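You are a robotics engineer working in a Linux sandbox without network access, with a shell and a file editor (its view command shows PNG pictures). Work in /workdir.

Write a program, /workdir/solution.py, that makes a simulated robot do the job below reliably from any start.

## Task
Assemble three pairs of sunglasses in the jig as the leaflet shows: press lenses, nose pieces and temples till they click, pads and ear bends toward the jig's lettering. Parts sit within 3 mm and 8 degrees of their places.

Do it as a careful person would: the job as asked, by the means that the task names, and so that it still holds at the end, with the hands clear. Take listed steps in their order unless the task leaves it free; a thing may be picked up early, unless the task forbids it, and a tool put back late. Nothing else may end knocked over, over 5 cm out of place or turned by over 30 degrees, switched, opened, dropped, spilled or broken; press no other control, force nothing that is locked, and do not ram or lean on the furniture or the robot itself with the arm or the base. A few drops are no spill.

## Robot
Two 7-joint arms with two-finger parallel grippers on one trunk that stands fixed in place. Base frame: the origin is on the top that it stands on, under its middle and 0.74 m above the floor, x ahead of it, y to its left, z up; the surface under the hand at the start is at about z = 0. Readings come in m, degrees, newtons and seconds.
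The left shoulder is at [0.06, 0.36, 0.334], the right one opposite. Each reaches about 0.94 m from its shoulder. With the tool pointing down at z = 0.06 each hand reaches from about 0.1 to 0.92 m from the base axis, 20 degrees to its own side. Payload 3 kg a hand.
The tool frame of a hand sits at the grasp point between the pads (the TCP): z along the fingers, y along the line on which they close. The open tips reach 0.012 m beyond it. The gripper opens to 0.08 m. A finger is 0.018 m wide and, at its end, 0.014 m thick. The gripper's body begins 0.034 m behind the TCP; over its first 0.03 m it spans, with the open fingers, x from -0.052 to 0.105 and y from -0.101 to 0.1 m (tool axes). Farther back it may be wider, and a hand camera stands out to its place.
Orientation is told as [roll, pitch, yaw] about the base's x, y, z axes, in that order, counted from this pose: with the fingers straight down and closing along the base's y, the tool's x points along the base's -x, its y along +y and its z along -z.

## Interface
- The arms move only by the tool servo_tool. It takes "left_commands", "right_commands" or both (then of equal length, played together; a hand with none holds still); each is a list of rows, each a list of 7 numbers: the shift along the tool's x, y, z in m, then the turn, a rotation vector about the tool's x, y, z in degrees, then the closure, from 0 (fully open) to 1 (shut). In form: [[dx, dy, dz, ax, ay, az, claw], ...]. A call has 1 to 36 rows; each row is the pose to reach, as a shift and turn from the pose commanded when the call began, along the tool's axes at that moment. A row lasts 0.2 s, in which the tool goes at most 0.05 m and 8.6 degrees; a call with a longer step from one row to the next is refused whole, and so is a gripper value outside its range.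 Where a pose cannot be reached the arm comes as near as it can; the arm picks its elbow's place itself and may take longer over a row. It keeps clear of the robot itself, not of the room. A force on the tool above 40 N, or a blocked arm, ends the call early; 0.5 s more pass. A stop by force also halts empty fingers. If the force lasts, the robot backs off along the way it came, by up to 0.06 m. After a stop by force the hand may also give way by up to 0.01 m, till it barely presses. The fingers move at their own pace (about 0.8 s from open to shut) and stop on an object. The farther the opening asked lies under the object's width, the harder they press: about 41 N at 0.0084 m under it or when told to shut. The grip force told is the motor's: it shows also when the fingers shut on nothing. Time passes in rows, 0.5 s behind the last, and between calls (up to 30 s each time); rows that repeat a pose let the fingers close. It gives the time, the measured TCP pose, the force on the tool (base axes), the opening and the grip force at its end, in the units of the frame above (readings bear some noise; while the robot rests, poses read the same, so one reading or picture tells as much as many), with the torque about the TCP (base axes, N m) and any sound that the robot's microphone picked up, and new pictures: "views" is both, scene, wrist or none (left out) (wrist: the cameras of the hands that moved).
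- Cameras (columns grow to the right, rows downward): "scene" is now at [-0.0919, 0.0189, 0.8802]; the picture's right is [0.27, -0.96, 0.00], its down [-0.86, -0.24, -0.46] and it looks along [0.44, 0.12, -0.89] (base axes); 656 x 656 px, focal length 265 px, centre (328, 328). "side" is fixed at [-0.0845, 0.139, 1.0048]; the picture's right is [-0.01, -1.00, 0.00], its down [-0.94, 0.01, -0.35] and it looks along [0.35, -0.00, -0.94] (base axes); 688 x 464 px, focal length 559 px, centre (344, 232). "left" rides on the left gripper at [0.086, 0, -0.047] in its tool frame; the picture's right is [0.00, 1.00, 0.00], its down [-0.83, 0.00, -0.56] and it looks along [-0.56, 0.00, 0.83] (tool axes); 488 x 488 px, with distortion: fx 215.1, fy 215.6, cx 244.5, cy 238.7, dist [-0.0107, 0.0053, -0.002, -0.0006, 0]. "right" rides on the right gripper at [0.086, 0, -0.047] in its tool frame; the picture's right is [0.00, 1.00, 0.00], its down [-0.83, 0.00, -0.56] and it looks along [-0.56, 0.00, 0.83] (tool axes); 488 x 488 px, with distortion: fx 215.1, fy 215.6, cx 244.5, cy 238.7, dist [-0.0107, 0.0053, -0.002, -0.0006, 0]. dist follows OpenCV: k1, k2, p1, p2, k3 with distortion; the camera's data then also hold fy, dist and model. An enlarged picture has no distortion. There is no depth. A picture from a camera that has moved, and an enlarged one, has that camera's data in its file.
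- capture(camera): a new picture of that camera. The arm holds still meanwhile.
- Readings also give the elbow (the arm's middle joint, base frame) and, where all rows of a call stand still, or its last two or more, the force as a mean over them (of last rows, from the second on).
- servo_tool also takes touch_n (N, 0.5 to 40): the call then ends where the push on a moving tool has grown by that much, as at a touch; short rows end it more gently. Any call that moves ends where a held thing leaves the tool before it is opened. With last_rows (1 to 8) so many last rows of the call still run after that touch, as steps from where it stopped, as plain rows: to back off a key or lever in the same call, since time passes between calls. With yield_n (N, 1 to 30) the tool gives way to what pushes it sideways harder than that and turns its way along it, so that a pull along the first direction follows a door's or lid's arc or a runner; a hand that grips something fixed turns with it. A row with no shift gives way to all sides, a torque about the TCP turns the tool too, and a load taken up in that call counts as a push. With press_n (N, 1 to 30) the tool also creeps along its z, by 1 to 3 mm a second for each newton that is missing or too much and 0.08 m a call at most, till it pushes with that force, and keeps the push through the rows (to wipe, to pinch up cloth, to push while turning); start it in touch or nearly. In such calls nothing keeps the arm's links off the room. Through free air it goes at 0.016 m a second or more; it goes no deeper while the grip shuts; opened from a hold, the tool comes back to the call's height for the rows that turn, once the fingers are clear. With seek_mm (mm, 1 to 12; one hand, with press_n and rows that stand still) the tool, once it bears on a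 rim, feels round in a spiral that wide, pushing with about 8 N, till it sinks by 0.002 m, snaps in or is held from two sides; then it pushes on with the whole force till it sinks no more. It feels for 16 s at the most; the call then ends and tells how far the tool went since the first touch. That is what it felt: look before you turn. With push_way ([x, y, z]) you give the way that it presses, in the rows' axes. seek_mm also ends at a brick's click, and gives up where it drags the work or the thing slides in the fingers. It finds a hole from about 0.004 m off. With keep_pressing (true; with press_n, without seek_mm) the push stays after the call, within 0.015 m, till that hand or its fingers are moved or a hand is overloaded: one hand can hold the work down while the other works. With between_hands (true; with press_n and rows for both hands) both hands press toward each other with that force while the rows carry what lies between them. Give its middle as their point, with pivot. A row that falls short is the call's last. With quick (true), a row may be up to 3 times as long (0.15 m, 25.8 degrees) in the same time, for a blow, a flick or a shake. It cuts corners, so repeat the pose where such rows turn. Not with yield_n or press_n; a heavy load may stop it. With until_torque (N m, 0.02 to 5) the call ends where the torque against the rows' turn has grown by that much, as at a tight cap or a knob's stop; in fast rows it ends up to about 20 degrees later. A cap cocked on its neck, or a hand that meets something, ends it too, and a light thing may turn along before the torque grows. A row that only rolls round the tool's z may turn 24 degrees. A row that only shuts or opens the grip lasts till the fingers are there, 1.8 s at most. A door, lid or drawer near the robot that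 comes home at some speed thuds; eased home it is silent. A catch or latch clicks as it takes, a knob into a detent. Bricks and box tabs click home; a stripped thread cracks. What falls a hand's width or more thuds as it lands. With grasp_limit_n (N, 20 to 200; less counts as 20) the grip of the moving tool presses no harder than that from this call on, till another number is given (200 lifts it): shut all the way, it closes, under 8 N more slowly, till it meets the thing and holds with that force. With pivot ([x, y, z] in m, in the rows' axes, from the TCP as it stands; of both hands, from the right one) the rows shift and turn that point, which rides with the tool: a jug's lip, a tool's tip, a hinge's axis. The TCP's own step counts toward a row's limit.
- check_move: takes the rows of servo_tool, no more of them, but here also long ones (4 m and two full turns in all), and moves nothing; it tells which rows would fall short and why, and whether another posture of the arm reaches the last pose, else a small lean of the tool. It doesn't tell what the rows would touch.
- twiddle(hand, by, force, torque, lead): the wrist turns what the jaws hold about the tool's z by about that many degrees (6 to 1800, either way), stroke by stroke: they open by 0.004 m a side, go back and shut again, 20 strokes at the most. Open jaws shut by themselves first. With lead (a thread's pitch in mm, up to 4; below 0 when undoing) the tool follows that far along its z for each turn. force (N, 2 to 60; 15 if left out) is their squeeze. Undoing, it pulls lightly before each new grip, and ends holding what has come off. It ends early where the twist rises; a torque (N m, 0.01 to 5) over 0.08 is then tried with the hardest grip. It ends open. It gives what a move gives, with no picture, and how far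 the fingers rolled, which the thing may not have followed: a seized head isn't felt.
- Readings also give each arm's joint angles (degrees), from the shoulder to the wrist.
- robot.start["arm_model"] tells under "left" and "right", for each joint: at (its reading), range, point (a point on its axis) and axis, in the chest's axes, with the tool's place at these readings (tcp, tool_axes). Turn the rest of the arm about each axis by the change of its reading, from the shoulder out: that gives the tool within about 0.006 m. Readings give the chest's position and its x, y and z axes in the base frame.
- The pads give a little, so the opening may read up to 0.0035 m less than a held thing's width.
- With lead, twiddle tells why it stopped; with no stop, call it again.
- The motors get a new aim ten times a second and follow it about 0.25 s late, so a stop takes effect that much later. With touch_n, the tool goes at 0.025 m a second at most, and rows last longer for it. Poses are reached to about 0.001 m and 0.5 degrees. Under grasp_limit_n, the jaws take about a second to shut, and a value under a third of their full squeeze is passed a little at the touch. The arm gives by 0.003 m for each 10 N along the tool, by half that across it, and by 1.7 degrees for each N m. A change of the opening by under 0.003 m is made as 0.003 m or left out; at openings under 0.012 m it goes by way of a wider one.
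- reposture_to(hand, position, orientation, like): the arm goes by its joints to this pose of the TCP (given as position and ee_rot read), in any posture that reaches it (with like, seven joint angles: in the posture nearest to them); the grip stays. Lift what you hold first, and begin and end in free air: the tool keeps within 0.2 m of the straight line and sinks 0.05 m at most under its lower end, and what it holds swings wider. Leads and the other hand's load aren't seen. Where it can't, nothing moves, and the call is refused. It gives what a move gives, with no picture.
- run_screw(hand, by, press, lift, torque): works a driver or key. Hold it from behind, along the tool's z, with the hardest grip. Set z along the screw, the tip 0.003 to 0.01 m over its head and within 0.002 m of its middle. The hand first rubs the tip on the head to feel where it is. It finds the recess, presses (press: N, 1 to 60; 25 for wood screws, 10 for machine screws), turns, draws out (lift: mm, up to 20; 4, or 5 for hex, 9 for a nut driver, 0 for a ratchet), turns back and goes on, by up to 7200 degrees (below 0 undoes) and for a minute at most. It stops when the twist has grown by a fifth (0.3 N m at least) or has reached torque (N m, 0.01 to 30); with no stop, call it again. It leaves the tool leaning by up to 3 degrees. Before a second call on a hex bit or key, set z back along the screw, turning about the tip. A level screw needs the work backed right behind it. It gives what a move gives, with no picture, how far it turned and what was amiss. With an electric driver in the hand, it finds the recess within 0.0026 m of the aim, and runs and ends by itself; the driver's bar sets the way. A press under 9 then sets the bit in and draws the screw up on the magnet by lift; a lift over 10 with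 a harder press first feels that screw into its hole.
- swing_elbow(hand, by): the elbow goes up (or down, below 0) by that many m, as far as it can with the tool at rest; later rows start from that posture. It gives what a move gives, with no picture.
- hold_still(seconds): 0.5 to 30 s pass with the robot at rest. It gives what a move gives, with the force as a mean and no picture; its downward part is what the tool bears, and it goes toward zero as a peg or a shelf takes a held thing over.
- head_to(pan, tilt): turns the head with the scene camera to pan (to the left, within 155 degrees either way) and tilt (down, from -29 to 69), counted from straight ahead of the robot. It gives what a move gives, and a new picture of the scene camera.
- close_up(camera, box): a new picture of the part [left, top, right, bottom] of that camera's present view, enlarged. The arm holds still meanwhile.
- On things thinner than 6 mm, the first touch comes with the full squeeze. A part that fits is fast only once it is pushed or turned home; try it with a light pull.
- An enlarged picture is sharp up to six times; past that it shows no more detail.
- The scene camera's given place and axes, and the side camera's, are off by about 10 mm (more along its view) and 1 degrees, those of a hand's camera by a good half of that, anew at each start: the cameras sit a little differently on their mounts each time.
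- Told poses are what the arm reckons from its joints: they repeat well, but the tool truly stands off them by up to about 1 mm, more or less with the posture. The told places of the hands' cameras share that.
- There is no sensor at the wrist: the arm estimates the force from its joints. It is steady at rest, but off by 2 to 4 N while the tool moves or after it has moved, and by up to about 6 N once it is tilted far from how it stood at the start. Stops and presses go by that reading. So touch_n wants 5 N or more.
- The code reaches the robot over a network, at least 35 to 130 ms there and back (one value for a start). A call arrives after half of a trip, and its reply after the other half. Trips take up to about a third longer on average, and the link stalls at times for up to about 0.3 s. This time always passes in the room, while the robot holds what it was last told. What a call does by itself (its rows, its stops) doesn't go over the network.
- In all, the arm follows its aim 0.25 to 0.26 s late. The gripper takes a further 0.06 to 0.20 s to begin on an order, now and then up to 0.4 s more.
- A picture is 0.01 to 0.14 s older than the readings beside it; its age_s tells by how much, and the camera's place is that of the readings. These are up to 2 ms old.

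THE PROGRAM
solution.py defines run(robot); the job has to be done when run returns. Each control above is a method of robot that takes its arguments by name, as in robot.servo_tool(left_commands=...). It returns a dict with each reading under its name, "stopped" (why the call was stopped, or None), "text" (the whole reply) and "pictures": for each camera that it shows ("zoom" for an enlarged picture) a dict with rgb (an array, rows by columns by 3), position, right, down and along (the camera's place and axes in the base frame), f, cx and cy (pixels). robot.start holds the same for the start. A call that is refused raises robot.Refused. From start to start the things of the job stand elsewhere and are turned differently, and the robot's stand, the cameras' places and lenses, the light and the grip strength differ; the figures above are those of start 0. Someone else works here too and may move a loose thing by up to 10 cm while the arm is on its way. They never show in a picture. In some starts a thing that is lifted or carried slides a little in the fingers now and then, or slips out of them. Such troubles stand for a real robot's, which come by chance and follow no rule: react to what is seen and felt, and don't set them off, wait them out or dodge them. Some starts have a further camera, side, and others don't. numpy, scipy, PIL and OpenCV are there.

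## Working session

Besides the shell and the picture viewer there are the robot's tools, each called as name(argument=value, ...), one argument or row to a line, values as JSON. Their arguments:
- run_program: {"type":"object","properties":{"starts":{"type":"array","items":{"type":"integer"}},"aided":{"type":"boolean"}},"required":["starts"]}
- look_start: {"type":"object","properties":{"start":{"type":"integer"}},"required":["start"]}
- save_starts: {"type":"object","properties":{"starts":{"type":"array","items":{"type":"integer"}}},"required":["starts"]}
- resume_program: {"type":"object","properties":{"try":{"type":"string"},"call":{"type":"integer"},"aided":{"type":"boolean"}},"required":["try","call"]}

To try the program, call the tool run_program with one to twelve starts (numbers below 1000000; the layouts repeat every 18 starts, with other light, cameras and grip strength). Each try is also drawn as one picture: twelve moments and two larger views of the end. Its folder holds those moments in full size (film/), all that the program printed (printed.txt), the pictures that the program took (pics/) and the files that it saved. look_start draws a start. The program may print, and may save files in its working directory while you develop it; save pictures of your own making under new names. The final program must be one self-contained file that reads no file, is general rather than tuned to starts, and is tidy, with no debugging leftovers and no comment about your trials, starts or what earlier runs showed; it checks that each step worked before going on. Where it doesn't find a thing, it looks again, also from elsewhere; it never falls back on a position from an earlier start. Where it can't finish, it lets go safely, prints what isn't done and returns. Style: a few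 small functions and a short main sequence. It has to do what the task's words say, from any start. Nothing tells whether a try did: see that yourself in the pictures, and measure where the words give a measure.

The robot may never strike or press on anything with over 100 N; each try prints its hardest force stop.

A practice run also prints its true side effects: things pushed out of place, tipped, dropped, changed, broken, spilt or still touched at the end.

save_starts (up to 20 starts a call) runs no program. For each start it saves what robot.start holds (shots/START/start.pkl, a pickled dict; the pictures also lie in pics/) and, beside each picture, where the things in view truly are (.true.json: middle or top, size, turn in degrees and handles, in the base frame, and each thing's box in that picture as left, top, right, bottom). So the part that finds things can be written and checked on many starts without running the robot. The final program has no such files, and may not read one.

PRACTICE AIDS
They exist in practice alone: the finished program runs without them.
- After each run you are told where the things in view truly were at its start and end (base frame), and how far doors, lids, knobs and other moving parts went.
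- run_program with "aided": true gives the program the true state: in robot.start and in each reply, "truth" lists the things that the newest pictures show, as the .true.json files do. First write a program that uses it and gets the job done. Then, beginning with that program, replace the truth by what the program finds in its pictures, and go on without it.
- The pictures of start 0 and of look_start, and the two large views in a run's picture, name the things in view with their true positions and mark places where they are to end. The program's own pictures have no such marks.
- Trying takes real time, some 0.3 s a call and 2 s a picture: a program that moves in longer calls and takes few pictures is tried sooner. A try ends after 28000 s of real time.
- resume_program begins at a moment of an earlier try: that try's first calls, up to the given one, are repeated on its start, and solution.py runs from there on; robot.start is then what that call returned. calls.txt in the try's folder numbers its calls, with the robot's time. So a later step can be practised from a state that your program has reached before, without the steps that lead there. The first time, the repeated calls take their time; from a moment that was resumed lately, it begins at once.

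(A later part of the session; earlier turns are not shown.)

```bash
cd /workdir && wc -l src/*.py && cat src/10_geometry.py src/20_shapes.py src/30_vision.py
```

```text
   73 src/10_geometry.py
  167 src/20_shapes.py
  218 src/30_vision.py
  153 src/40_parts.py
  220 src/50_arm.py
  136 src/60_plan.py
  195 src/70_cell.py
  341 src/80_job.py
 1503 total
"""Assemble three pairs of sunglasses in the jig.

Lengths are in mm, angles in degrees, and poses are 4x4 matrices in the base frame.
"""
from collections import Counter, namedtuple
from contextlib import suppress
from dataclasses import dataclass
from functools import cache
from itertools import islice, product
from operator import itemgetter

import cv2
import numpy as np
from scipy import fft
from scipy.optimize import least_squares
from scipy.spatial import KDTree
from scipy.spatial.transform import Rotation

inv, norm, first = np.linalg.inv, np.linalg.norm, itemgetter(0)
rng = np.random.default_rng(0)


# ---------------------------------------------------------------- poses

def frame(place=(0, 0, 0), axes=np.eye(3)):
    pose = np.zeros(np.shape(place)[:-1] + (4, 4))
    pose[..., :3, :3], pose[..., :3, 3], pose[..., 3, 3] = axes, place, 1
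    return pose


def shift(x=0, y=0, z=0):
    return frame((x, y, z))


def turn(axes, *angles):
    return frame(axes=Rotation.from_euler(axes, np.squeeze(angles), degrees=True).as_matrix())


def twist(pose):
    """A pose as six numbers: its shift and its rotation vector."""
    angles = Rotation.from_matrix(pose[..., :3, :3]).as_rotvec(degrees=True)
    return np.concatenate([pose[..., :3, 3], angles], -1)


def untwist(six):
    six = np.array(six, float)
    return frame(six[..., :3], Rotation.from_rotvec(six[..., 3:], degrees=True).as_matrix())


def apply(pose, points):
    return np.atleast_2d(points) @ np.swapaxes(pose[..., :3, :3], -1, -2) + pose[..., None, :3, 3]


def unit(vectors):
    return vectors / (norm(vectors, axis=-1, keepdims=True) + 1e-12)


def place(pose):
    return pose[..., :3, 3]


def angle(a, b):
    return np.degrees(np.arccos(np.clip(unit(a) @ unit(b), -1, 1)))


def level(pose, height):
    """A pose with its tilt taken out, at a height."""
    return shift(*place(pose)[:2], height) @ turn('z', np.degrees(np.arctan2(pose[1, 0], pose[0, 0])))


UP, DOWN = np.array([0, 0, 1]), turn('y', 180)


# ---------------------------------------------------------------- shapes

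def rectangle(x, y, z, half_x, half_y):
    return np.array([(x + i * half_x, y + j * half_y, z) for i, j in ((-1, -1), (1, -1), (1, 1), (-1, 1))])


def oval(x, y, z, half_x, half_y, power=2, offset=0, count=40):
    """A superellipse, moved outward by an offset."""
    angles = np.arange(count) * 2 * np.pi / count
    ray = np.c_[np.cos(angles), np.sin(angles)]
    rim = ray / norm(ray, power, axis=1)[:, None] * (half_x, half_y)
    outward = unit(np.sign(ray) * np.abs(ray) ** (power - 1) / (half_x, half_y))
    return np.c_[rim + offset * outward + (x, y), np.full(count, z)]


def solid(rings):
    """Closes a stack of rings at both ends. A list of rings that ends as it began is closed already."""
    rings = np.array(rings, float)
    caps = np.broadcast_to(rings.mean(1, keepdims=True), rings.shape)
    return np.concatenate([caps[:1], rings, caps[-1:]])


def box(x0, x1, y0, y1, z0, z1):
    return solid([rectangle((x0 + x1) / 2, (y0 + y1) / 2, z, abs(x1 - x0) / 2, abs(y1 - y0) / 2) for z in (z0, z1)])


def lathe(x, y, profile, count=20):
    return [oval(x, y, z, radius, radius, count=count) for radius, z in profile]


class Shape:
    """The surface of a rigid thing, made of stacks of rings."""

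    def __init__(self, *stacks):
        quads, edges = [], []
        for stack in map(np.array, stacks):
            a, d = stack[:-1], stack[1:]
            b, c = np.roll(a, -1, 1), np.roll(d, -1, 1)
            normal = unit(np.cross(c - a, d - b))
            quads.append(np.stack([a, b, c, d, normal], 2).reshape(-1, 5, 3))
            for end, axis in ((b, 0), (d, 1)):
                edges.append(np.stack([a, end, normal, np.roll(normal, 1, axis)], 2).reshape(-1, 4, 3))
        self.quads, self.edges = np.vstack(quads), np.vstack(edges)
        triangles = np.vstack([self.quads[:, [0, 1, 2]], self.quads[:, [0, 2, 3]]])
        areas = norm(np.cross(triangles[:, 1] - triangles[:, 0], triangles[:, 2] - triangles[:, 0]), axis=1) / 2
        self.triangles = triangles[areas > 1e-6]
        corners = self.quads[:, 0]
        self.middle = (corners.min(0) + corners.max(0)) / 2
        self.radius = norm(corners - self.middle, axis=1).max()

    def cloud(self, step):
        """Points about a step apart on the surface."""
        points = []
        for a, b, c, d, _ in self.quads:
            u = np.linspace(0, 1, int(max(norm(b - a), norm(c - d)) / step) + 2)[:, None, None]
            v = np.linspace(0, 1, int(max(norm(d - a), norm(c - b)) / step) + 2)[:, None]
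            points.append(((a + (b - a) * u) * (1 - v) + (d + (c - d) * u) * v).reshape(-1, 3))
        points = np.vstack(points)
        return points[np.unique(np.round(points / step), axis=0, return_index=True)[1]]

    def hides(self, points, eye):
        """Tells which points lie behind this shape as seen from the eye."""
        rays = self.triangles - eye
        rays = rays[np.linalg.det(rays) < -1e-6]
        sight = points - eye
        weights = inv(rays.transpose(0, 2, 1)).astype(np.float32) @ sight.T.astype(np.float32)
        return ((weights.min(1) > -1e-6) & (weights.sum(1) > 1 + 0.2 / norm(sight, axis=1))).any(0)

    def outline(self, eye, count):
        """Points on the creases and contours that the eye sees, and the edges' directions there."""
        start, end, left, right = self.edges.transpose(1, 0, 2)
        facing = [((eye - start) * normal).sum(1) > 0 for normal in (left, right)]
        seen = (facing[0] != facing[1]) | (facing[0] & ((left * right).sum(1) < 0.8))
        start, along = start[seen], (end - start)[seen]
        lengths = np.r_[0, np.cumsum(norm(along, axis=1))]
        marks = (np.arange(count) + 0.5) / count * lengths[-1]
        k = np.searchsorted(lengths, marks) - 1
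        points = start[k] + unit(along[k]) * (marks - lengths[k])[:, None]
        seen = ~self.hides(points, eye)
        return points[seen], unit(along[k])[seen]

    def skin(self, eye, count):
        """Points on the faces that the eye sees, evenly spread over its view."""
        views = np.maximum(-np.linalg.det(self.triangles - eye), 0)
        k = np.searchsorted(np.cumsum(views), (np.arange(count) + 0.5) / count * views.sum())
        points = (self.triangles[k] * rng.dirichlet((2, 2, 2), count)[:, :, None]).sum(1)
        return points[~self.hides(points, eye)]


def front_shape(lens):
    """Face down on z = 0, brow toward +x."""
    rim = [(3.2, 0), (4, 1.1), (4, 5.5), (3.3, 6.4), (1.5, 6.4), (.3, 4.7), (.3, 2.6), (-1.3, 2.6), (-1.3, 0), (3.2, 0)]
    socket = [(0, 6.5, 5), (12.4, 6.5, 5), (12.4, 4.55, 3.05), (10.9, 3.15, 1.65), (3, 3.15, 1.65)]
    return Shape(*[[oval(0, y, z, *lens, offset) for offset, z in rim] for y in (-33, 33)],
                 *[solid([rectangle(8, y, *level) for level in socket]) for y in (-66.5, 66.5)],
                 box(4, 12, -12, 12, 1.5, 5.4), solid(lathe(8, 0, [(1.8, 4), (1.8, 9.8), (.9, 10.8)], 12)))


def lens_shape(lens):
    """The lower side of its edge on z = 0, bulging downward."""
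    half_x, half_y, power = lens
    levels = [(.5, -1.5), (1, 0), (1, 2), (.5, .5)]
    return Shape(solid([oval(0, 0, z, half_x * size, half_y * size, power) for size, z in levels]))


def nose_shape():
    """The middle of its hub at the origin, pads toward -x."""
    hub = lathe(0, 0, [(5.5, -4.8), (5.5, 4.8), (3.2, 4.8), (2, 3.6), (2, -3.6), (3.2, -4.8), (5.5, -4.8)])
    pad = [(-4.8, .6), (-4.2, 0), (4.2, 0), (4.8, .6)]
    return Shape(hub, *[apply(turn('z', -17.6 * side),
                              solid([oval(-10.2, 3.6 * side, z, 7.1 - cut, 1.72 - cut, 8, 0, 16) for z, cut in pad]))
                        for side in (-1, 1)])


def temple_shape():
    """Upright, its shoulder at the origin, the ear bend toward -x."""
    shaft = [(0, 0, 4.8), (0, 24, 4.8), (0, 60, 3.45), (0, 88, 3), (-4, 101, 3.4), (-12.5, 116, 4.6),
             (-25, 133, 5.4), (-30, 138.2, 2.6)]
    return Shape(solid([rectangle(x, 0, z, half, 2) for x, z, half in shaft]), box(-5.2, 5.2, -2.3, 2.3, 3.2, 6.4),
                 solid([rectangle(0, 0, z, 3 - cut, 1.5 - cut) for z, cut in ((-6.6, .8), (-5.6, 0), (0, 0))]))


def finger_solids(opening):
    """Both fingers in the tool frame: pad, backing and shank."""
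    tip = [(-5.5, 8.8), (8.7, 8.8), (10.6, 7.9), (12, 5.5)]
    sections = [[(z, half, inner, outer) for z, half in tip] for inner, outer in ((0, 9.5), (9.5, 14.5))]
    sections.append([(-37, 10.5, 17.8, 27), (-24, 10, 17.8, 26.7), (-5.5, 8.8, 8.4, 15.7)])
    return [solid([rectangle(0, side * (opening + inner + outer) / 2, z, half, (outer - inner) / 2)
                   for z, half, inner, outer in section]) for section in sections for side in (-1, 1)]


def jig_solids():
    """The jig's plate with its three nests, its lettering toward -x."""
    solids = [box(-117.4, 117.4, -97.4, 97.4, 0, 8)]
    for row in ROWS.values():
        solids.append(box(row - 16, row + 18, -76, 76, 8, 13))
        for side in (-1, 1):
            end = shift(row + 8) @ turn('z', 90 - 90 * side)
            walls = [[rectangle(0, 77 - half, z, 12, half) for z, half in ((8, 2.6), (17.4, 2.6), (20.4, 1.35))]]
            walls += [[rectangle(x * (12 - half), 68.2, z, half, 3.8) for z, half in ((8, 2.6), (17.4, 2.6), (20.4, 1.3))]
                      for x in (-1, 1)]
            solids += [apply(end, solid(rings)) for rings in walls + [lathe(0, 88, [(6, 8), (6, 8.5)])]]
    return solids


def tray_solids():
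    """The trays and the temple rack beside the jig."""
    solids = [box(-111.5, 111.5, 130, 269, 0, 6), box(-111.5, 111.5, -323, -128, 0, 6), box(-123, 123, 313, 356, 0, 6)]
    for row in ROWS.values():
        solids += [box(row - 11, row + 11, 134, 266, 6, 18), box(row - 13, row + 13, -306, -282, 6, 12)]
        solids += [solid(lathe(row, y, [(11, 6), (11, 22)])) for y in (-160, -232)]
    return solids


ROWS = {'cream': -72, 'red': 0, 'black': 72}
LENSES = {'cream': (17, 24, 2), 'red': (22.5, 22.5, 2), 'black': (19, 24, 3.9)}
RACK = [shift(x, 335, 12.5) @ turn('z', -90) @ turn('y', -3) for x in range(-100, 101, 40)]
JIG = Shape(*jig_solids())
NESTS = Shape(*[box(row - 10, row + 12, -55, 55, 12.9, 13) for row in ROWS.values()])
HOLDERS = Shape(*[box(x - 7, x + 7, 325, 345, 6, 32) for x in place(np.array(RACK))[:, 0]])
STATION = Shape(*jig_solids(), *tray_solids())
SHEET = Shape(solid([rectangle(0, 0, 0, 1, 210), rectangle(150, 0, 260, 1, 210)]))
LEAFLET = Shape(solid([rectangle(85, 0, 0, 88, 215), rectangle(160, 0, 265, 13, 215)]))
SURROUNDINGS = Shape(box(-140, 130, -700, -445, 0, 8), box(-115, 115, -700, -465, 0, 170),
                     box(130, 370, -900, -500, 0, 275), box(365, 366, -900, 610, 0, 1000),
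                     box(-700, 365, 610, 611, 0, 1000))

# ---------------------------------------------------------------- vision

class Picture:
    """An image, its pinhole camera, the colour it gives to grey, and the (shape, pose) pairs in its way."""

    def __init__(self, image, camera, focal, centre, grey=160, blockers=()):
        self.image, self.camera, self.focal, self.centre = image, camera, focal, centre
        self.grey, self.blockers = grey, blockers

    def project(self, points):
        local = (points - place(self.camera)) @ self.camera[:3, :3]
        return local[..., :2] / np.maximum(local[..., 2:], 1) * self.focal + self.centre

    def shows(self, points):
        pixels = self.project(points)
        seen = ((pixels > 3) & (pixels < np.array(self.image.shape[1::-1]) - 4)).all(1)
        for shape, pose in self.blockers:
            seen &= ~shape.hides(apply(inv(pose), points), place(inv(pose) @ self.camera))
        return seen

    def around(self, point, radius, grain):
        """The part round a point, turned to face it and resampled to a grain in mm a pixel."""
        sight = point - place(self.camera)
        right = unit(np.cross(self.camera[:3, 1], sight))
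        axes = np.c_[right, np.cross(unit(sight), right), unit(sight)]
        return self.warped(axes, norm(sight) / grain, np.full(2, radius / grain), np.full(2, int(2 * radius / grain)))

    def warped(self, axes, focal, centre, size):
        """The view from the same place with other axes and another lens."""
        def lens(f, c):
            return np.array([[f, 0, c[0]], [0, f, c[1]], [0, 0, 1]])
        fine = int(np.clip(np.ceil(self.focal / focal), 1, 6))
        mapping = lens(focal * fine, (centre + .5) * fine - .5) @ axes.T @ self.camera[:3, :3]
        image = cv2.warpPerspective(self.image, mapping @ inv(lens(self.focal, self.centre)), tuple(size * fine),
                                    flags=cv2.INTER_LINEAR, borderMode=cv2.BORDER_REPLICATE)
        image = cv2.resize(image, tuple(size), interpolation=cv2.INTER_AREA)
        return Picture(image, frame(place(self.camera), axes), focal, centre, self.grey)

    def from_above(self, point, size, grain):
        """A map of the level square round a point, in which things keep their size wherever they lie."""
        sight = (point - place(self.camera)) @ DOWN[:3, :3] / grain
        return self.warped(DOWN[:3, :3], sight[2], size / 2 - sight[:2], np.full(2, size))

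    def tones(self):
        return cv2.GaussianBlur(np.sqrt(self.image.astype(np.float32)), (0, 0), 0.9)

    def edge_field(self):
        """For each pixel a complex number: how surely an edge runs there, at twice the angle of its normal."""
        tones = self.tones()
        slope = cv2.Sobel(tones, cv2.CV_32F, 1, 0, scale=1 / 8) + 1j * cv2.Sobel(tones, cv2.CV_32F, 0, 1, scale=1 / 8)
        field = (slope ** 2).sum(2)
        strength = np.sqrt(np.abs(field))
        return field / (strength + 1e-6) / (strength + 0.3)


def sample(image, pixels):
    rows, columns = (np.clip(pixels[..., k] + .5, 0, image.shape[1 - k] - 1).astype(int) for k in (1, 0))
    return image[rows, columns]


def seen_outline(shape, pose, picture, count):
    points, along = shape.outline(place(inv(pose) @ picture.camera), count)
    seen = picture.shows(apply(pose, points))
    return points[seen], along[seen]


def edge_pixels(picture, poses, points, along):
    """Where edge points fall in the picture, and their normals there as complex numbers."""
    pixels = picture.project(apply(poses, points))
    tangent = (picture.project(apply(poses, points + along / 10)) - pixels) @ (1, 1j)
    return pixels, 1j * tangent / (np.abs(tangent) + 1e-9)


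def doubt(pose, picture, spread):
    """The covariance of a pose from its spread along and about its axes, and along the line of sight."""
    sight = np.r_[unit(place(inv(pose) @ picture.camera)), 0, 0, 0] * spread[6]
    return np.diag(np.square(spread[:6])) + np.outer(sight, sight)


def climb(shape, guess, pictures, spread, grains, pivot):
    """Improves a rough pose by drawing many round it and following those that best lie on edges."""
    centred = guess @ pivot
    mean, scatter = np.zeros(6), doubt(centred, pictures[0], spread)
    prior, margin = inv(scatter), 2.5 * np.trace(scatter[:3, :3]) ** .5
    pose = guess
    for grain in grains:
        views = []
        for picture in pictures:
            patch = picture.around(apply(pose, shape.middle)[0], 1.1 * shape.radius + margin, grain)
            views.append((patch, patch.edge_field(), seen_outline(shape, pose, picture, 200)))
        for _ in range(4):
            steps = rng.multivariate_normal(mean, scatter, 200)
            poses = centred @ untwist(steps) @ inv(pivot)
            scores = -0.002 * (steps @ prior * steps).sum(1)
            for patch, field, outline in views:
                pixels, normals = edge_pixels(patch, poses, *outline)
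                scores += (sample(field, pixels) * normals.conj() ** 2).real.sum(1) / 150 / len(views)
            best = steps[np.argsort(-scores)[:16]]
            mean, scatter = best.mean(0), 0.7 * np.cov(best.T) + 0.3 * scatter
        pose = centred @ untwist(mean) @ inv(pivot)
    return pose


def nearest_edges(tones, pixels, normals, reach):
    """Along each normal, the distance to the likeliest edge within about reach pixels, and a weight for it."""
    steps = np.arange(-2 * reach - 2, 2 * reach + 2.1, .5)
    line = (pixels @ (1, 1j))[:, None] + normals[:, None] * steps
    values = cv2.remap(tones, line.real.astype(np.float32), line.imag.astype(np.float32), cv2.INTER_CUBIC,
                       borderMode=cv2.BORDER_REPLICATE)
    slope = norm(values[:, 2:] - values[:, :-2], axis=2)
    before, here, after, steps = slope[:, :-2], slope[:, 1:-1], slope[:, 2:], steps[2:-2]
    merit = (here >= before) * (here > after) * np.minimum(here, .6) * np.exp(-(steps / reach) ** 2 / 2)
    best = np.arange(len(merit)), merit.argmax(1)
    nudge = (before - after)[best] / np.minimum((before - 2 * here + after)[best], -1e-9) / 4
    return steps[best[1]] + np.clip(nudge, -.5, .5), np.clip((merit[best] - .06) / .3, 0, 1)


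def polish(shape, guess, pictures, spread, grain, pivot=np.eye(4)):
    """Fits the shape's edges to the nearest edges in the pictures."""
    centred = guess @ pivot
    patches = [picture.around(apply(guess, shape.middle)[0], 1.15 * shape.radius + 5, grain) for picture in pictures]
    tones = [patch.tones() for patch in patches]
    step, prior = np.zeros(6), 3 * inv(doubt(centred, pictures[0], spread))
    for reach in (3, 2.5, 2, 1.5, 1.5):
        poses = centred @ untwist(step + np.eye(7, 6, -1) / 100) @ inv(pivot)
        table = np.zeros((0, 8))
        for picture, patch, tone in zip(pictures, patches, tones):
            pixels, normals = edge_pixels(patch, poses, *seen_outline(shape, poses[0], picture, 400))
            if normals.size:
                slopes = ((pixels[1:] - pixels[0]) @ (1, 1j) * normals[0].conj()).real * 100
                table = np.vstack([table, np.column_stack([*slopes, *nearest_edges(tone, pixels[0], normals[0], reach)])])
        slopes, gaps, weights, change = table[:, :6], table[:, 6], table[:, 7], np.zeros(6)
        for _ in range(6):
            trust = weights / (1 + (2 * (gaps - slopes @ change) / reach) ** 2)
            change = np.linalg.solve(slopes.T * trust @ slopes + prior, slopes.T * trust @ gaps - prior @ step)
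        step += change
    return centred @ untwist(step) @ inv(pivot)


def fit(shape, guess, pictures, spread, grain, pivot=None):
    """The pose near a guess that suits the pictures best. The spread counts at a pivot, or at the shape's middle."""
    pivot = shift(*shape.middle) if pivot is None else pivot
    rough = climb(shape, guess, pictures, spread, (4 * grain, 2.5 * grain, 1.5 * grain), pivot)
    return polish(shape, rough, pictures, spread, grain, pivot)


def support(shape, pose, picture, grain):
    """From 0 to 1, how well the picture shows the shape's edges on all of its sides."""
    patch = picture.around(apply(pose, shape.middle)[0], 1.15 * shape.radius + 5, grain)
    pixels, normals = edge_pixels(patch, pose, *seen_outline(shape, pose, picture, 400))
    if len(pixels) < 30:
        return 0
    gaps, weights = nearest_edges(patch.tones(), pixels, normals, 1.5)
    found = weights / (1 + gaps ** 2) * (np.cos(np.angle(sample(patch.edge_field(), pixels) / normals ** 2)) > .6)
    outward = normals * np.sign(((pixels - patch.centre) @ (1, 1j) / normals).real)
    sides = (np.angle(outward) / np.pi * 3 + 3).astype(int) % 6
    counts = np.bincount(sides)
    return np.exp(np.average(np.log(np.bincount(sides, found) / (counts + 1e-9) + .02), weights=np.minimum(counts, 12)))


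def solve_mount(jig, jig_views, finger_views):
    """The error in a camera's told place, and the jig's pose, from (told camera, fitted pose) pairs."""
    def gaps(view, pose, mount, marks):
        camera, seen = view
        a, b = apply(inv(camera) @ seen, marks), apply(inv(camera @ mount) @ pose, marks)
        return ((a[:, :2] / a[:, 2:] - b[:, :2] / b[:, 2:]) * a[:, 2:]).ravel()

    def residuals(x):
        mount, pose = untwist(x[:6]), jig @ untwist([*x[6:9], 0, 0, x[9]])
        pads = np.vstack([rectangle(0, 0, z, 9, 25) for z in (-5, 12)])
        return np.concatenate([*[gaps(view, pose, mount, rectangle(0, 0, 10, 110, 90)) for view in jig_views],
                               *[4 * gaps(view, np.eye(4), mount, pads) for view in finger_views],
                               x[:6] * np.repeat([.03, .3], 3)])

    x = least_squares(residuals, np.zeros(10), loss='soft_l1', f_scale=.4).x
    return untwist(x[:6]), jig @ untwist([*x[6:9], 0, 0, x[9]])


def skin_colours(shape, pose, picture, count=150):
    points = apply(pose, shape.skin(place(inv(pose) @ picture.camera), count))
    return sample(picture.image, picture.project(points[picture.shows(points)]))


def likeness(colours, grey, tint):
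    """How well colours suit a tint, which is a mean and a spread of log brightness, redness and blueness."""
    logs = np.log(colours / grey + .03).astype(np.float32)
    traits = logs @ np.array([[1 / 3, 1, 0], [1 / 3, -1, -1], [1 / 3, 0, 1]], np.float32)
    return np.exp(-(((traits - tint[0]) / tint[1]) ** 2).sum(-1) / 2).astype(np.float32)


def correlate(spectrum, pixels, values):
    """The mean of a map times the values at some pixels, for every shift of those pixels."""
    template = np.zeros(spectrum.shape, np.complex64)
    columns, rows = np.round(pixels - len(spectrum) / 2).astype(int).T
    np.add.at(template, (rows, columns), values / len(pixels))
    return spectrum * fft.fft2(template).conj()


def matches(shape, tint, attitudes, picture, point, reach, grain):
    """Rough poses within reach of a point, from the best match of outline and colour on."""
    size = fft.next_fast_len(int(2 * (reach + 1.3 * shape.radius) / grain))
    view = picture.from_above(point, size, grain)
    edges = fft.fft2(view.edge_field().astype(np.complex64))
    colour = fft.fft2(likeness(view.image, picture.grey, tint))
    surround = correlate(colour, view.project(oval(*point, shape.radius, shape.radius)), -.4)
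    poses, scores = frame(point) @ np.array(attitudes) @ shift(*-shape.middle), []
    for pose in poses:
        eye = place(inv(pose) @ view.camera)
        pixels, normals = edge_pixels(view, pose, *shape.outline(eye, int(12 * shape.radius / grain)))
        inside = correlate(colour, view.project(apply(pose, shape.skin(eye, 100))), .6)
        scores.append(fft.ifft2(correlate(edges, pixels, normals ** 2) + inside + surround).real)
    best, choice = np.max(scores, 0), np.argmax(scores, 0)
    rows, columns = np.nonzero(best == cv2.dilate(best, np.ones((9, 9))))
    offsets = np.c_[size / 2 - columns, rows - size / 2, 0 * rows] * grain
    return [frame(offsets[k]) @ poses[choice[rows[k], columns[k]]] for k in np.argsort(-best[rows, columns])
            if np.abs(offsets[k]).max() <= reach]
```

```bash
cd /workdir && cat src/40_parts.py src/50_arm.py
```

```text
# ---------------------------------------------------------------- the parts and their grips

Grip = namedtuple('Grip', 'pose opening width cost rough', defaults=[False])
Seat = namedtuple('Seat', 'kind colour place')
TILTS = range(-40, 41, 10)


def tip_drop(tilt):
    """How far the rounded fingertips reach below the middle of the pads when the hand leans."""
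    sine, cosine = np.sin(np.radians(abs(tilt))), np.cos(np.radians(tilt))
    return max(x * sine + z * cosine for x, z in ((5.5, 9), (7.9, 7.6), (8.8, 5.7)))


def grips(tips, opening, width, cost=0, tilts=TILTS):
    """Grips that close along the y of a frame, with the fingertips just down to its origin."""
    return [Grip(tips @ shift(z=tip_drop(tilt)) @ turn('y', tilt) @ turn('z', flip) @ DOWN @ shift(z=-3),
                 opening, width, cost + abs(tilt) / 40) for tilt in tilts for flip in (0, 180)]


def yaws(step, stop=360, rest=np.eye(4)):
    return [turn('z', yaw) @ rest for yaw in range(0, stop, step)]


@dataclass(eq=False)
class Kind:
    """A sort of part."""
    name: str
    count: int
    shape: Shape
    tint: tuple
    attitudes: list                 # groups of ways in which it may lie
    grips: list
    twins: tuple = (np.eye(4),)     # turns that leave it the same
    grain: float = .45              # mm a pixel for fitting
    sure: float = .27               # the merit from which a sighting counts
    force: float = 22               # of the grip
    slack: float = 3                # how far above a grip the fingers may stop
    gap: float = 3.5                # how far above its seat it may touch

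    def __post_init__(self):
        self.cloud = self.shape.cloud(2)


class Part:
    def __init__(self, kind, pose, merit):
        self.kind, self.pose, self.merit, self.seat, self.tries = kind, pose, merit, None, 0

    def middle(self):
        return apply(self.pose, self.kind.shape.middle)[0]

    def cloud(self):
        return apply(self.pose, self.kind.cloud)

    def stands(self):
        return self.cloud()[:, 2].max() > 130

    def rough_grips(self):
        """Grips across the part as it lies, from all sides. They serve to move it but may let it turn."""
        found = []
        for yaw in yaws(10, 180):
            points = apply(inv(yaw), self.cloud())
            a, b = (points[np.abs(points[:, 1] - end(points[:, 1])) < .7].mean(0) for end in (np.min, np.max))
            if abs(b[0] - a[0]) < 13 and abs(b[2] - a[2]) < 5 and b[1] - a[1] < 60:
                for depth in (1, 3):
                    tips = inv(self.pose) @ yaw @ shift(*(a + b) / 2) @ shift(z=-abs(b[2] - a[2]) / 2 - depth)
                    found += grips(tips, b[1] - a[1] + 9, b[1] - a[1], 3 + abs(b[0] - a[0]) / 8 + 1 / depth)
        return [grip._replace(rough=True) for grip in found]


def front_kind(colour, tint):
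    lens = LENSES[colour]
    bridge = 23.2 if colour == 'black' else 27.5
    choices = grips(shift(z=1.2), 52, bridge) + grips(shift(z=2.8), 52, bridge, 1.5)
    for side in (-1, 1):
        choices += grips(shift(0, 33 * side, 1.5) @ turn('z', 90), 2 * lens[0] + 18, 2 * lens[0] + 7, 2.5)
        choices += grips(shift(8, 67 * side, 6) @ turn('z', 90), 24, 12, 3.5)
        inner, outer = (oval(0, 33 * side, 1.2, *lens, offset, 12) for offset in (-1.3, 4))
        for a, b in zip(inner, outer):
            if abs(a[0]) > 1:
                heading = np.degrees(np.arctan2(a[0] - b[0], b[1] - a[1]))
                choices += grips(frame((a + b) / 2) @ turn('z', heading), 15, 5, 4, range(-40, 41, 20))
    return Kind(f'{colour} front', 1, front_shape(lens), tint, [yaws(5)], choices, gap=2.5)


def lens_kind(colour, name, tint):
    half_x, half_y, _ = LENSES[colour]
    choices = (grips(shift(z=-.5) @ turn('z', 90), 2 * half_x + 12, 2 * half_x - 1)
               + grips(shift(z=-.5), 2 * half_y + 12, 2 * half_y - 1, 2))
    flat = yaws(180 if half_x == half_y else 30, 180)
    attitudes = [flat] + [[turn('yz', tilt, way + aside) @ turn('z', -way - aside) @ yaw
                           for tilt, aside, yaw in product((30, 55), (-30, 0, 30), flat)] for way in range(0, 360, 90)]
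    twins = yaws(20 if half_x == half_y else 180)
    return Kind(f'{name} lens', 2, lens_shape(LENSES[colour]), tint, attitudes, choices, twins, sure=.36, slack=1.5, gap=7)


def nose_kind():
    lengthwise = turn('z', -17.6) @ shift(-5.9, 4.6) @ turn('x', 90) @ turn('z', 90)
    choices = grips(lengthwise, 33, 22.8, 2, (-40, -30, 30, 40))
    for side in (-1, 1):
        across = turn('z', -17.6 * side) @ shift(-8, -4.05 * side)
        choices += grips(across @ shift(z=-2.8), 30, 19) + grips(across, 26, 19, 1.5)
    attitudes = [yaws(15), yaws(15, rest=turn('x', 90) @ turn('z', -17.6))]
    return Kind('nose piece', 3, nose_shape(), ((.25, .02, -.01), (.35, .08, .08)), attitudes, choices,
                [np.eye(4), turn('x', 180)], grain=.23, sure=.24)


def temple_kind(colour, tint):
    choices = [grip for x, z, cost in ((-4, 94, 0), (-8, 101, .5), (-12.5, 107, 1))
               for grip in grips(shift(x, 0, z), 22, 4.5, cost, range(-50, 51, 10))]
    return Kind(f'{colour} temple', 2, temple_shape(), tint, [], choices, sure=.2, force=200, gap=4)


FRONT = {'cream': front_kind('cream', ((-.08, .08, -.16), (.4, .1, .1))),
         'red': front_kind('red', ((-1.1, 1.05, -.08), (.5, .35, .2))),
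         'black': front_kind('black', ((-1.6, .1, -.1), (.5, .2, .2)))}
TEMPLE = {'cream': temple_kind('cream', ((-.25, .12, -.2), (.4, .08, .09))),
          'red': temple_kind('red', ((-1.2, .95, -.22), (.5, .35, .22))),
          'black': temple_kind('black', ((-1.55, .2, -.25), (.5, .18, .25)))}
LENS = {'cream': lens_kind('cream', 'blue', ((-.8, -.25, .7), (.45, .3, .35))),
        'red': lens_kind('red', 'brown', ((-1.15, .5, -.55), (.45, .2, .28))),
        'black': lens_kind('black', 'green', ((-1, -.45, -.4), (.45, .25, .25)))}
NOSE = nose_kind()
KINDS = [*FRONT.values(), *LENS.values(), NOSE, *TEMPLE.values()]
STEPS = [[Seat(FRONT[c], c, (row, 0, 13)) for c, row in ROWS.items()],
         [Seat(LENS[c], c, (0, y, 2.6)) for c in ROWS for y in (-33, 33)],
         [Seat(NOSE, c, (8, 0, 10.8)) for c in ROWS],
         [Seat(TEMPLE[c], c, (8, y, 12.4)) for c in ROWS for y in (-66.5, 66.5)]]


def merit(kind, pose, pictures):
    """From 0 to 1, how well the pictures show a part of this kind at a pose."""
    marks = []
    for picture in pictures:
        colours = skin_colours(kind.shape, pose, picture)
        suits = likeness(colours, picture.grey, kind.tint).sum() / max(len(colours), 10)
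        marks.append(support(kind.shape, pose, picture, max(kind.grain, .35)) * suits ** .5)
    return np.prod(marks) ** (1 / len(marks))


def sightings(kind, pictures, point, reach, count, guesses=()):
    """The likeliest parts of a kind within reach of a point, the best first."""
    shape, seeds, found = kind.shape, [(pose, pictures) for pose in guesses], []
    for picture, attitudes in product(pictures, kind.attitudes):
        rough = matches(shape, kind.tint, attitudes, picture, np.r_[point[:2], 14], reach, 4 * kind.grain)
        views = sorted(pictures, key=lambda other: other is not picture)
        seeds += [(pose, views) for pose in rough[:count + 6] if picture.shows(apply(pose, shape.middle))[0]][:count]
    for (pose, views), tilt in product(seeds, (1.5, 15)):
        if likeness(skin_colours(shape, pose, views[0]), views[0].grey, kind.tint).sum() > 10:
            pose = fit(shape, pose, views, (2, 2, 2, tilt, tilt, 8, 7), max(kind.grain, .35))
            upright = max(pose @ kind.twins, key=lambda twin: twin[2, 2])
            found.append(Part(kind, upright, merit(kind, pose, pictures)))
    return sorted(found, key=lambda part: -part.merit)

# ---------------------------------------------------------------- the arms

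class Mishap(Exception):
    """A step did not go as meant."""


class Gone(Mishap):
    """A part is no longer where it was."""

    def __init__(self, part, how):
        super().__init__(f'a {part.kind.name} {how}')
        self.part = part


class Chain:
    """The kinematics of one arm."""

    def __init__(self, start, name):
        model = start['arm_model'][name]
        chest = frame(np.multiply(start['chest position'], 1000), np.transpose(start['chest axes']))
        self.points = apply(chest, np.multiply(model['point'], 1000))
        self.axes = unit(model['axis'] @ chest[:3, :3].T)
        self.tool = chest @ frame(np.multiply(model['tcp'], 1000), np.transpose(model['tool_axes']))
        self.rest = np.array(model['at'])
        self.low, self.high = np.transpose(model['range']) + [[4], [-4]]

    def forward(self, joints):
        """For rows of joint angles: the tool's poses, and points on and directions of the joints' axes."""
        turns = Rotation.from_rotvec((self.axes * (joints - self.rest)[:, :, None]).reshape(-1, 3), degrees=True)
        axes, offset, points, ways = np.eye(3)[None].repeat(len(joints), 0), 0, [], []
        for point, axis, rotation in zip(self.points, self.axes, turns.as_matrix().reshape(-1, 7, 3, 3).swapaxes(0, 1)):
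            points.append(axes @ point + offset)
            ways.append(axes @ axis)
            axes = axes @ rotation
            offset = points[-1] - axes @ point
        return frame(offset, axes) @ self.tool, np.stack(points, 1), np.stack(ways, 1)

    def solve(self, pose, joints, rounds=30):
        """Moves rows of joint angles toward a tool pose. Returns them, and which of them reach it."""
        for _ in range(rounds):
            tools, points, ways = self.forward(joints)
            angles = Rotation.from_matrix(pose[:3, :3] @ tools[:, :3, :3].swapaxes(1, 2)).as_rotvec()
            errors = np.c_[place(pose) - place(tools), 200 * angles]
            if np.abs(errors).max() < .5:
                break
            effects = np.concatenate([np.cross(ways, place(tools)[:, None] - points), 200 * ways], 2)
            weights = np.tile([1, 1, .3, 1, 1, 1, 1], (len(joints), 1))
            for _ in range(2):
                weighted = effects * weights[:, :, None]
                pulls = np.linalg.solve(weighted.swapaxes(1, 2) @ effects + 100 * np.eye(6), errors[:, :, None])
                steps = np.degrees(weighted @ pulls)[:, :, 0]
                weights = np.where(np.where(steps < 0, joints <= self.low, joints >= self.high), .001, weights)
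            joints = np.clip(joints + steps / np.maximum(1, np.abs(steps).max(1)[:, None] / 25), self.low, self.high)
        return joints, np.abs(errors).max(1) < 1

    def postures(self, pose):
        """Rows of joint angles that reach a tool pose."""
        sign, (x, y, _) = self.axes[0, 2], place(pose) - self.points[0]
        bends = [(0, 0, 40), (25, 0, 40), (-25, 0, 40), (0, 70, 15), (0, -70, 15)]
        bends += [(elbow, wrist, -15) for elbow in (-30, 0, 30) for wrist in (-140, 140)]
        seeds = np.array([(sign * np.degrees(np.arctan2(y, x)), 10, a, 130, b, c, 0) for a, b, c in bends])
        roll = inv(self.forward(seeds)[0]) @ pose
        seeds[:, 6] = (sign * np.degrees(np.arctan2(roll[:, 1, 0] - roll[:, 0, 1], roll[:, 0, 0] + roll[:, 1, 1]))
                       + 225) % 360 - 225
        joints, reached = self.solve(pose, seeds)
        return joints[reached]

    def strain(self, joints):
        """How awkward postures are: twisted, or near the joints' ends."""
        room = np.minimum(joints - self.low, self.high - joints)
        return np.abs(joints[:, 4]) / 100 + np.abs(joints[:, 2]) / 60 + np.maximum(0, 1.5 - room / 8).sum(1)

    def bones(self, joints):
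        """Points from the elbow to the wrist, for rows of joint angles."""
        tools, points, _ = self.forward(joints)
        return np.stack([points[:, 2], *np.linspace(points[:, 3], points[:, 4], 5), points[:, 6] - 107 * tools[:, :3, 2],
                         points[:, 6]], 1)


def hand_boxes(narrow, wide):
    """The room that the hand takes with its jaws between two openings, as low and high corners in the tool frame."""
    boxes = [(-24, -105, -100, 24, 105, -32), (-36, -50, -110, 36, 50, -42), (-48, -48, -200, 48, 48, -97),
             (-56, -19, -88, -28, 19, -40), (30, -21, -103, 113, 21, -42)]
    for half, inner, outer, back, tip in ((5.5, 0, 14.5, 0, 12), (8.8, 0, 15, -7, 9.5), (10, 8, 21, -16, -6),
                                          (10.5, 13, 27, -37, -16)):
        near, far = narrow / 2 + inner, wide / 2 + outer
        boxes += [(-half, near, back, half, far, tip), (-half, -far, back, half, -near, tip)]
    return np.reshape(boxes, (-1, 2, 3))


HAND = Shape(*[box(*corners.T.ravel()) for corners in hand_boxes(0, 80)]).cloud(15)
BALL = 70 * unit(Shape(box(-1, 1, -1, 1, -1, 1)).cloud(.5))


def load_box(kind, grip):
    points = apply(inv(grip.pose), kind.cloud)
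    return np.array([[points.min(0), points.max(0)]])


def camera_pose(shot):
    axes = Rotation.from_matrix(np.transpose([shot['right'], shot['down'], shot['along']])).as_matrix()
    return frame(np.multiply(shot['position'], 1000), axes)


class Arm:
    """One arm with its gripper and camera."""

    def __init__(self, robot, name):
        self.robot, self.name, self.chain = robot, name, Chain(robot.start, name)
        self.lens = robot.start['pictures'][name]
        self.mount, self.grey, self.claw, self.snapped = np.eye(4), 160, 0, False
        self.held, self.grip, self.origin, self.failures = None, None, None, []
        self.read(robot.start)
        self.aim, self.camera = self.pose, inv(self.pose) @ camera_pose(self.lens)
        self.base = self.chain.points[0, :2]
        self.foot = Shape(solid(lathe(*self.base, [(90, 0), (90, 420)]))).cloud(15)
        self.parking = shift(350, self.base[1], 700) @ DOWN
        postures = self.chain.postures(self.parking)
        self.parked = postures[self.chain.strain(postures).argmin()]

    def read(self, reply):
        position, angles = np.multiply(reply[f'{self.name}_position'], 1000), reply[f'{self.name}_ee_rot']
        self.pose, self.joints = frame(position) @ turn('xyz', *angles) @ DOWN, np.array(reply[f'{self.name}_joint angles'])
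        self.width, self.push = reply[f'{self.name}_gripper_width'] * 1000, reply[f'{self.name}_contact_force'][2]
        self.snapped |= 'snap' in reply['text']
        if self.held:
            self.held.pose = self.pose @ inv(self.grip.pose)
            if self.width < self.grip.width - (6 if self.grip.rough else 2.5) or 'left the tool' in reply['text']:
                part, self.held, self.aim = self.held, None, self.pose
                raise Gone(part, 'slipped out of the fingers')
        return reply

    def body(self):
        """Points on the arm and its hand as they stand now."""
        bones = self.chain.bones(self.joints[None])[0]
        bones = np.vstack([np.linspace(self.chain.points[0], bones[0], 5), bones])
        return np.vstack([(bones[:, None] + BALL).reshape(-1, 3), apply(self.pose, HAND)])

    def play(self, poses, **options):
        """Leads the tool through poses, one a row."""
        rows = np.c_[twist(inv(self.aim) @ np.array(poses)) / ([1000] * 3 + [1] * 3), np.full(len(poses), self.claw)]
        reply = self.read(self.robot.servo_tool(**{f'{self.name}_commands': rows.tolist()}, **options))
        strayed = reply['stopped'] or norm(place(poses[-1]) - place(self.pose)) > 1.5
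        self.aim = self.pose if strayed else poses[-1]
        return reply

    def glide(self, goal, step=12, **options):
        """Moves the tool in a straight line."""
        way = twist(inv(self.aim) @ goal)
        count = int(np.clip(np.ceil(max(norm(way[:3]) / step, norm(way[3:]) / 4)), 1, 35))
        return self.play([*self.aim @ untwist(np.linspace(0, way, count + 1)[1:]), goal], **options)

    def lower(self, goal):
        """Moves over a pose, then gently down to it or to a touch on the way. Returns how far above it the tool ends."""
        self.glide(shift(z=self.aim[2, 3] - goal[2, 3]) @ goal)
        if self.aim[2, 3] - goal[2, 3] < 25 or not self.glide(shift(z=18) @ goal, 4, touch_n=8)['stopped']:
            self.glide(goal, 1.2, touch_n=6)
        return self.pose[2, 3] - goal[2, 3]

    def rise(self, height):
        """Lifts the tool straight up to a height."""
        for _ in range(2):
            if self.pose[2, 3] < height - 3:
                self.glide(shift(z=height - self.aim[2, 3]) @ self.aim, 8)

    def jaws(self, opening, **options):
        claw = float(np.clip(1 - opening / 80, 0, 1))
        if claw != self.claw or options:
            self.claw = claw
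            self.play([self.aim] * 2, **options)

    def press(self):
        """Pushes down harder and harder, then eases off. Tells whether something snapped."""
        way = (-self.aim[2, :3]).tolist()
        pushes = [dict(press_n=force, push_way=way) for force in (12, 18, 24, 30)] + [{}] * 4
        for options in pushes:
            if self.snapped or self.play([shift(z=0 if options else -1.2) @ self.aim] * 4, **options)['stopped']:
                break
        if self.push > 8:
            self.glide(shift(z=(self.push - 4) / 3) @ self.aim, 1.5)
        return self.snapped

    def swing(self, joints, pose=None):
        """Goes by the joints to a posture, or leads the tool along the same way. Tells whether it got there."""
        pose = self.chain.forward(joints[None])[0][0] if pose is None else pose
        angles = Rotation.from_matrix((pose @ DOWN)[:3, :3]).as_euler('xyz', degrees=True)
        try:
            reply = self.read(self.robot.reposture_to(hand=self.name, position=(place(pose) / 1000).tolist(),
                                                      orientation=angles.tolist(), like=joints.tolist()))
            self.aim = self.pose if reply['stopped'] else pose
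        except self.robot.Refused:
            if np.abs(joints - self.joints)[[2, 4]].max() > 35:
                return False
            reply = self.play([*self.chain.forward(np.linspace(self.joints, joints, 31)[1:-1])[0], pose, pose])
        if reply['stopped']:
            self.failures.append(pose)
            raise Mishap(f'the {self.name} arm was stopped on its way')
        return norm(place(self.pose) - place(pose)) < 5

    def boxes(self):
        hand = hand_boxes(self.width, self.width)
        return np.vstack([hand, load_box(self.held.kind, self.grip)]) if self.held else hand

    def outline(self):
        """The hand as a (shape, pose) pair."""
        return Shape(*finger_solids(self.width), box(-21, 21, -102, 102, -100, -36)), self.pose

    def snap(self, point=None, radius=0, blockers=()):
        """An enlarged picture of what lies within a radius of a point, or of the whole view."""
        lens, size = self.lens, len(self.lens['rgb'])
        corner, side = np.zeros(2), size
        if point is not None:
            local = apply(inv(self.pose @ self.camera @ self.mount), point)[0]
            side = np.clip(2 * lens['f'] * radius * norm(local) / local[2] ** 2, size / 6, size)
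            corner = np.clip(local[:2] / local[2] * lens['f'] + (lens['cx'], lens['cy']) - side / 2, 0, size - side)
        shot = self.robot.close_up(camera=self.name, box=[int(v) for v in (*corner, *corner + side)])['pictures']['zoom']
        return Picture(shot['rgb'], camera_pose(shot) @ self.mount, shot['f'], np.array([shot['cx'], shot['cy']]) - .5,
                       self.grey, [self.outline(), *blockers])
```

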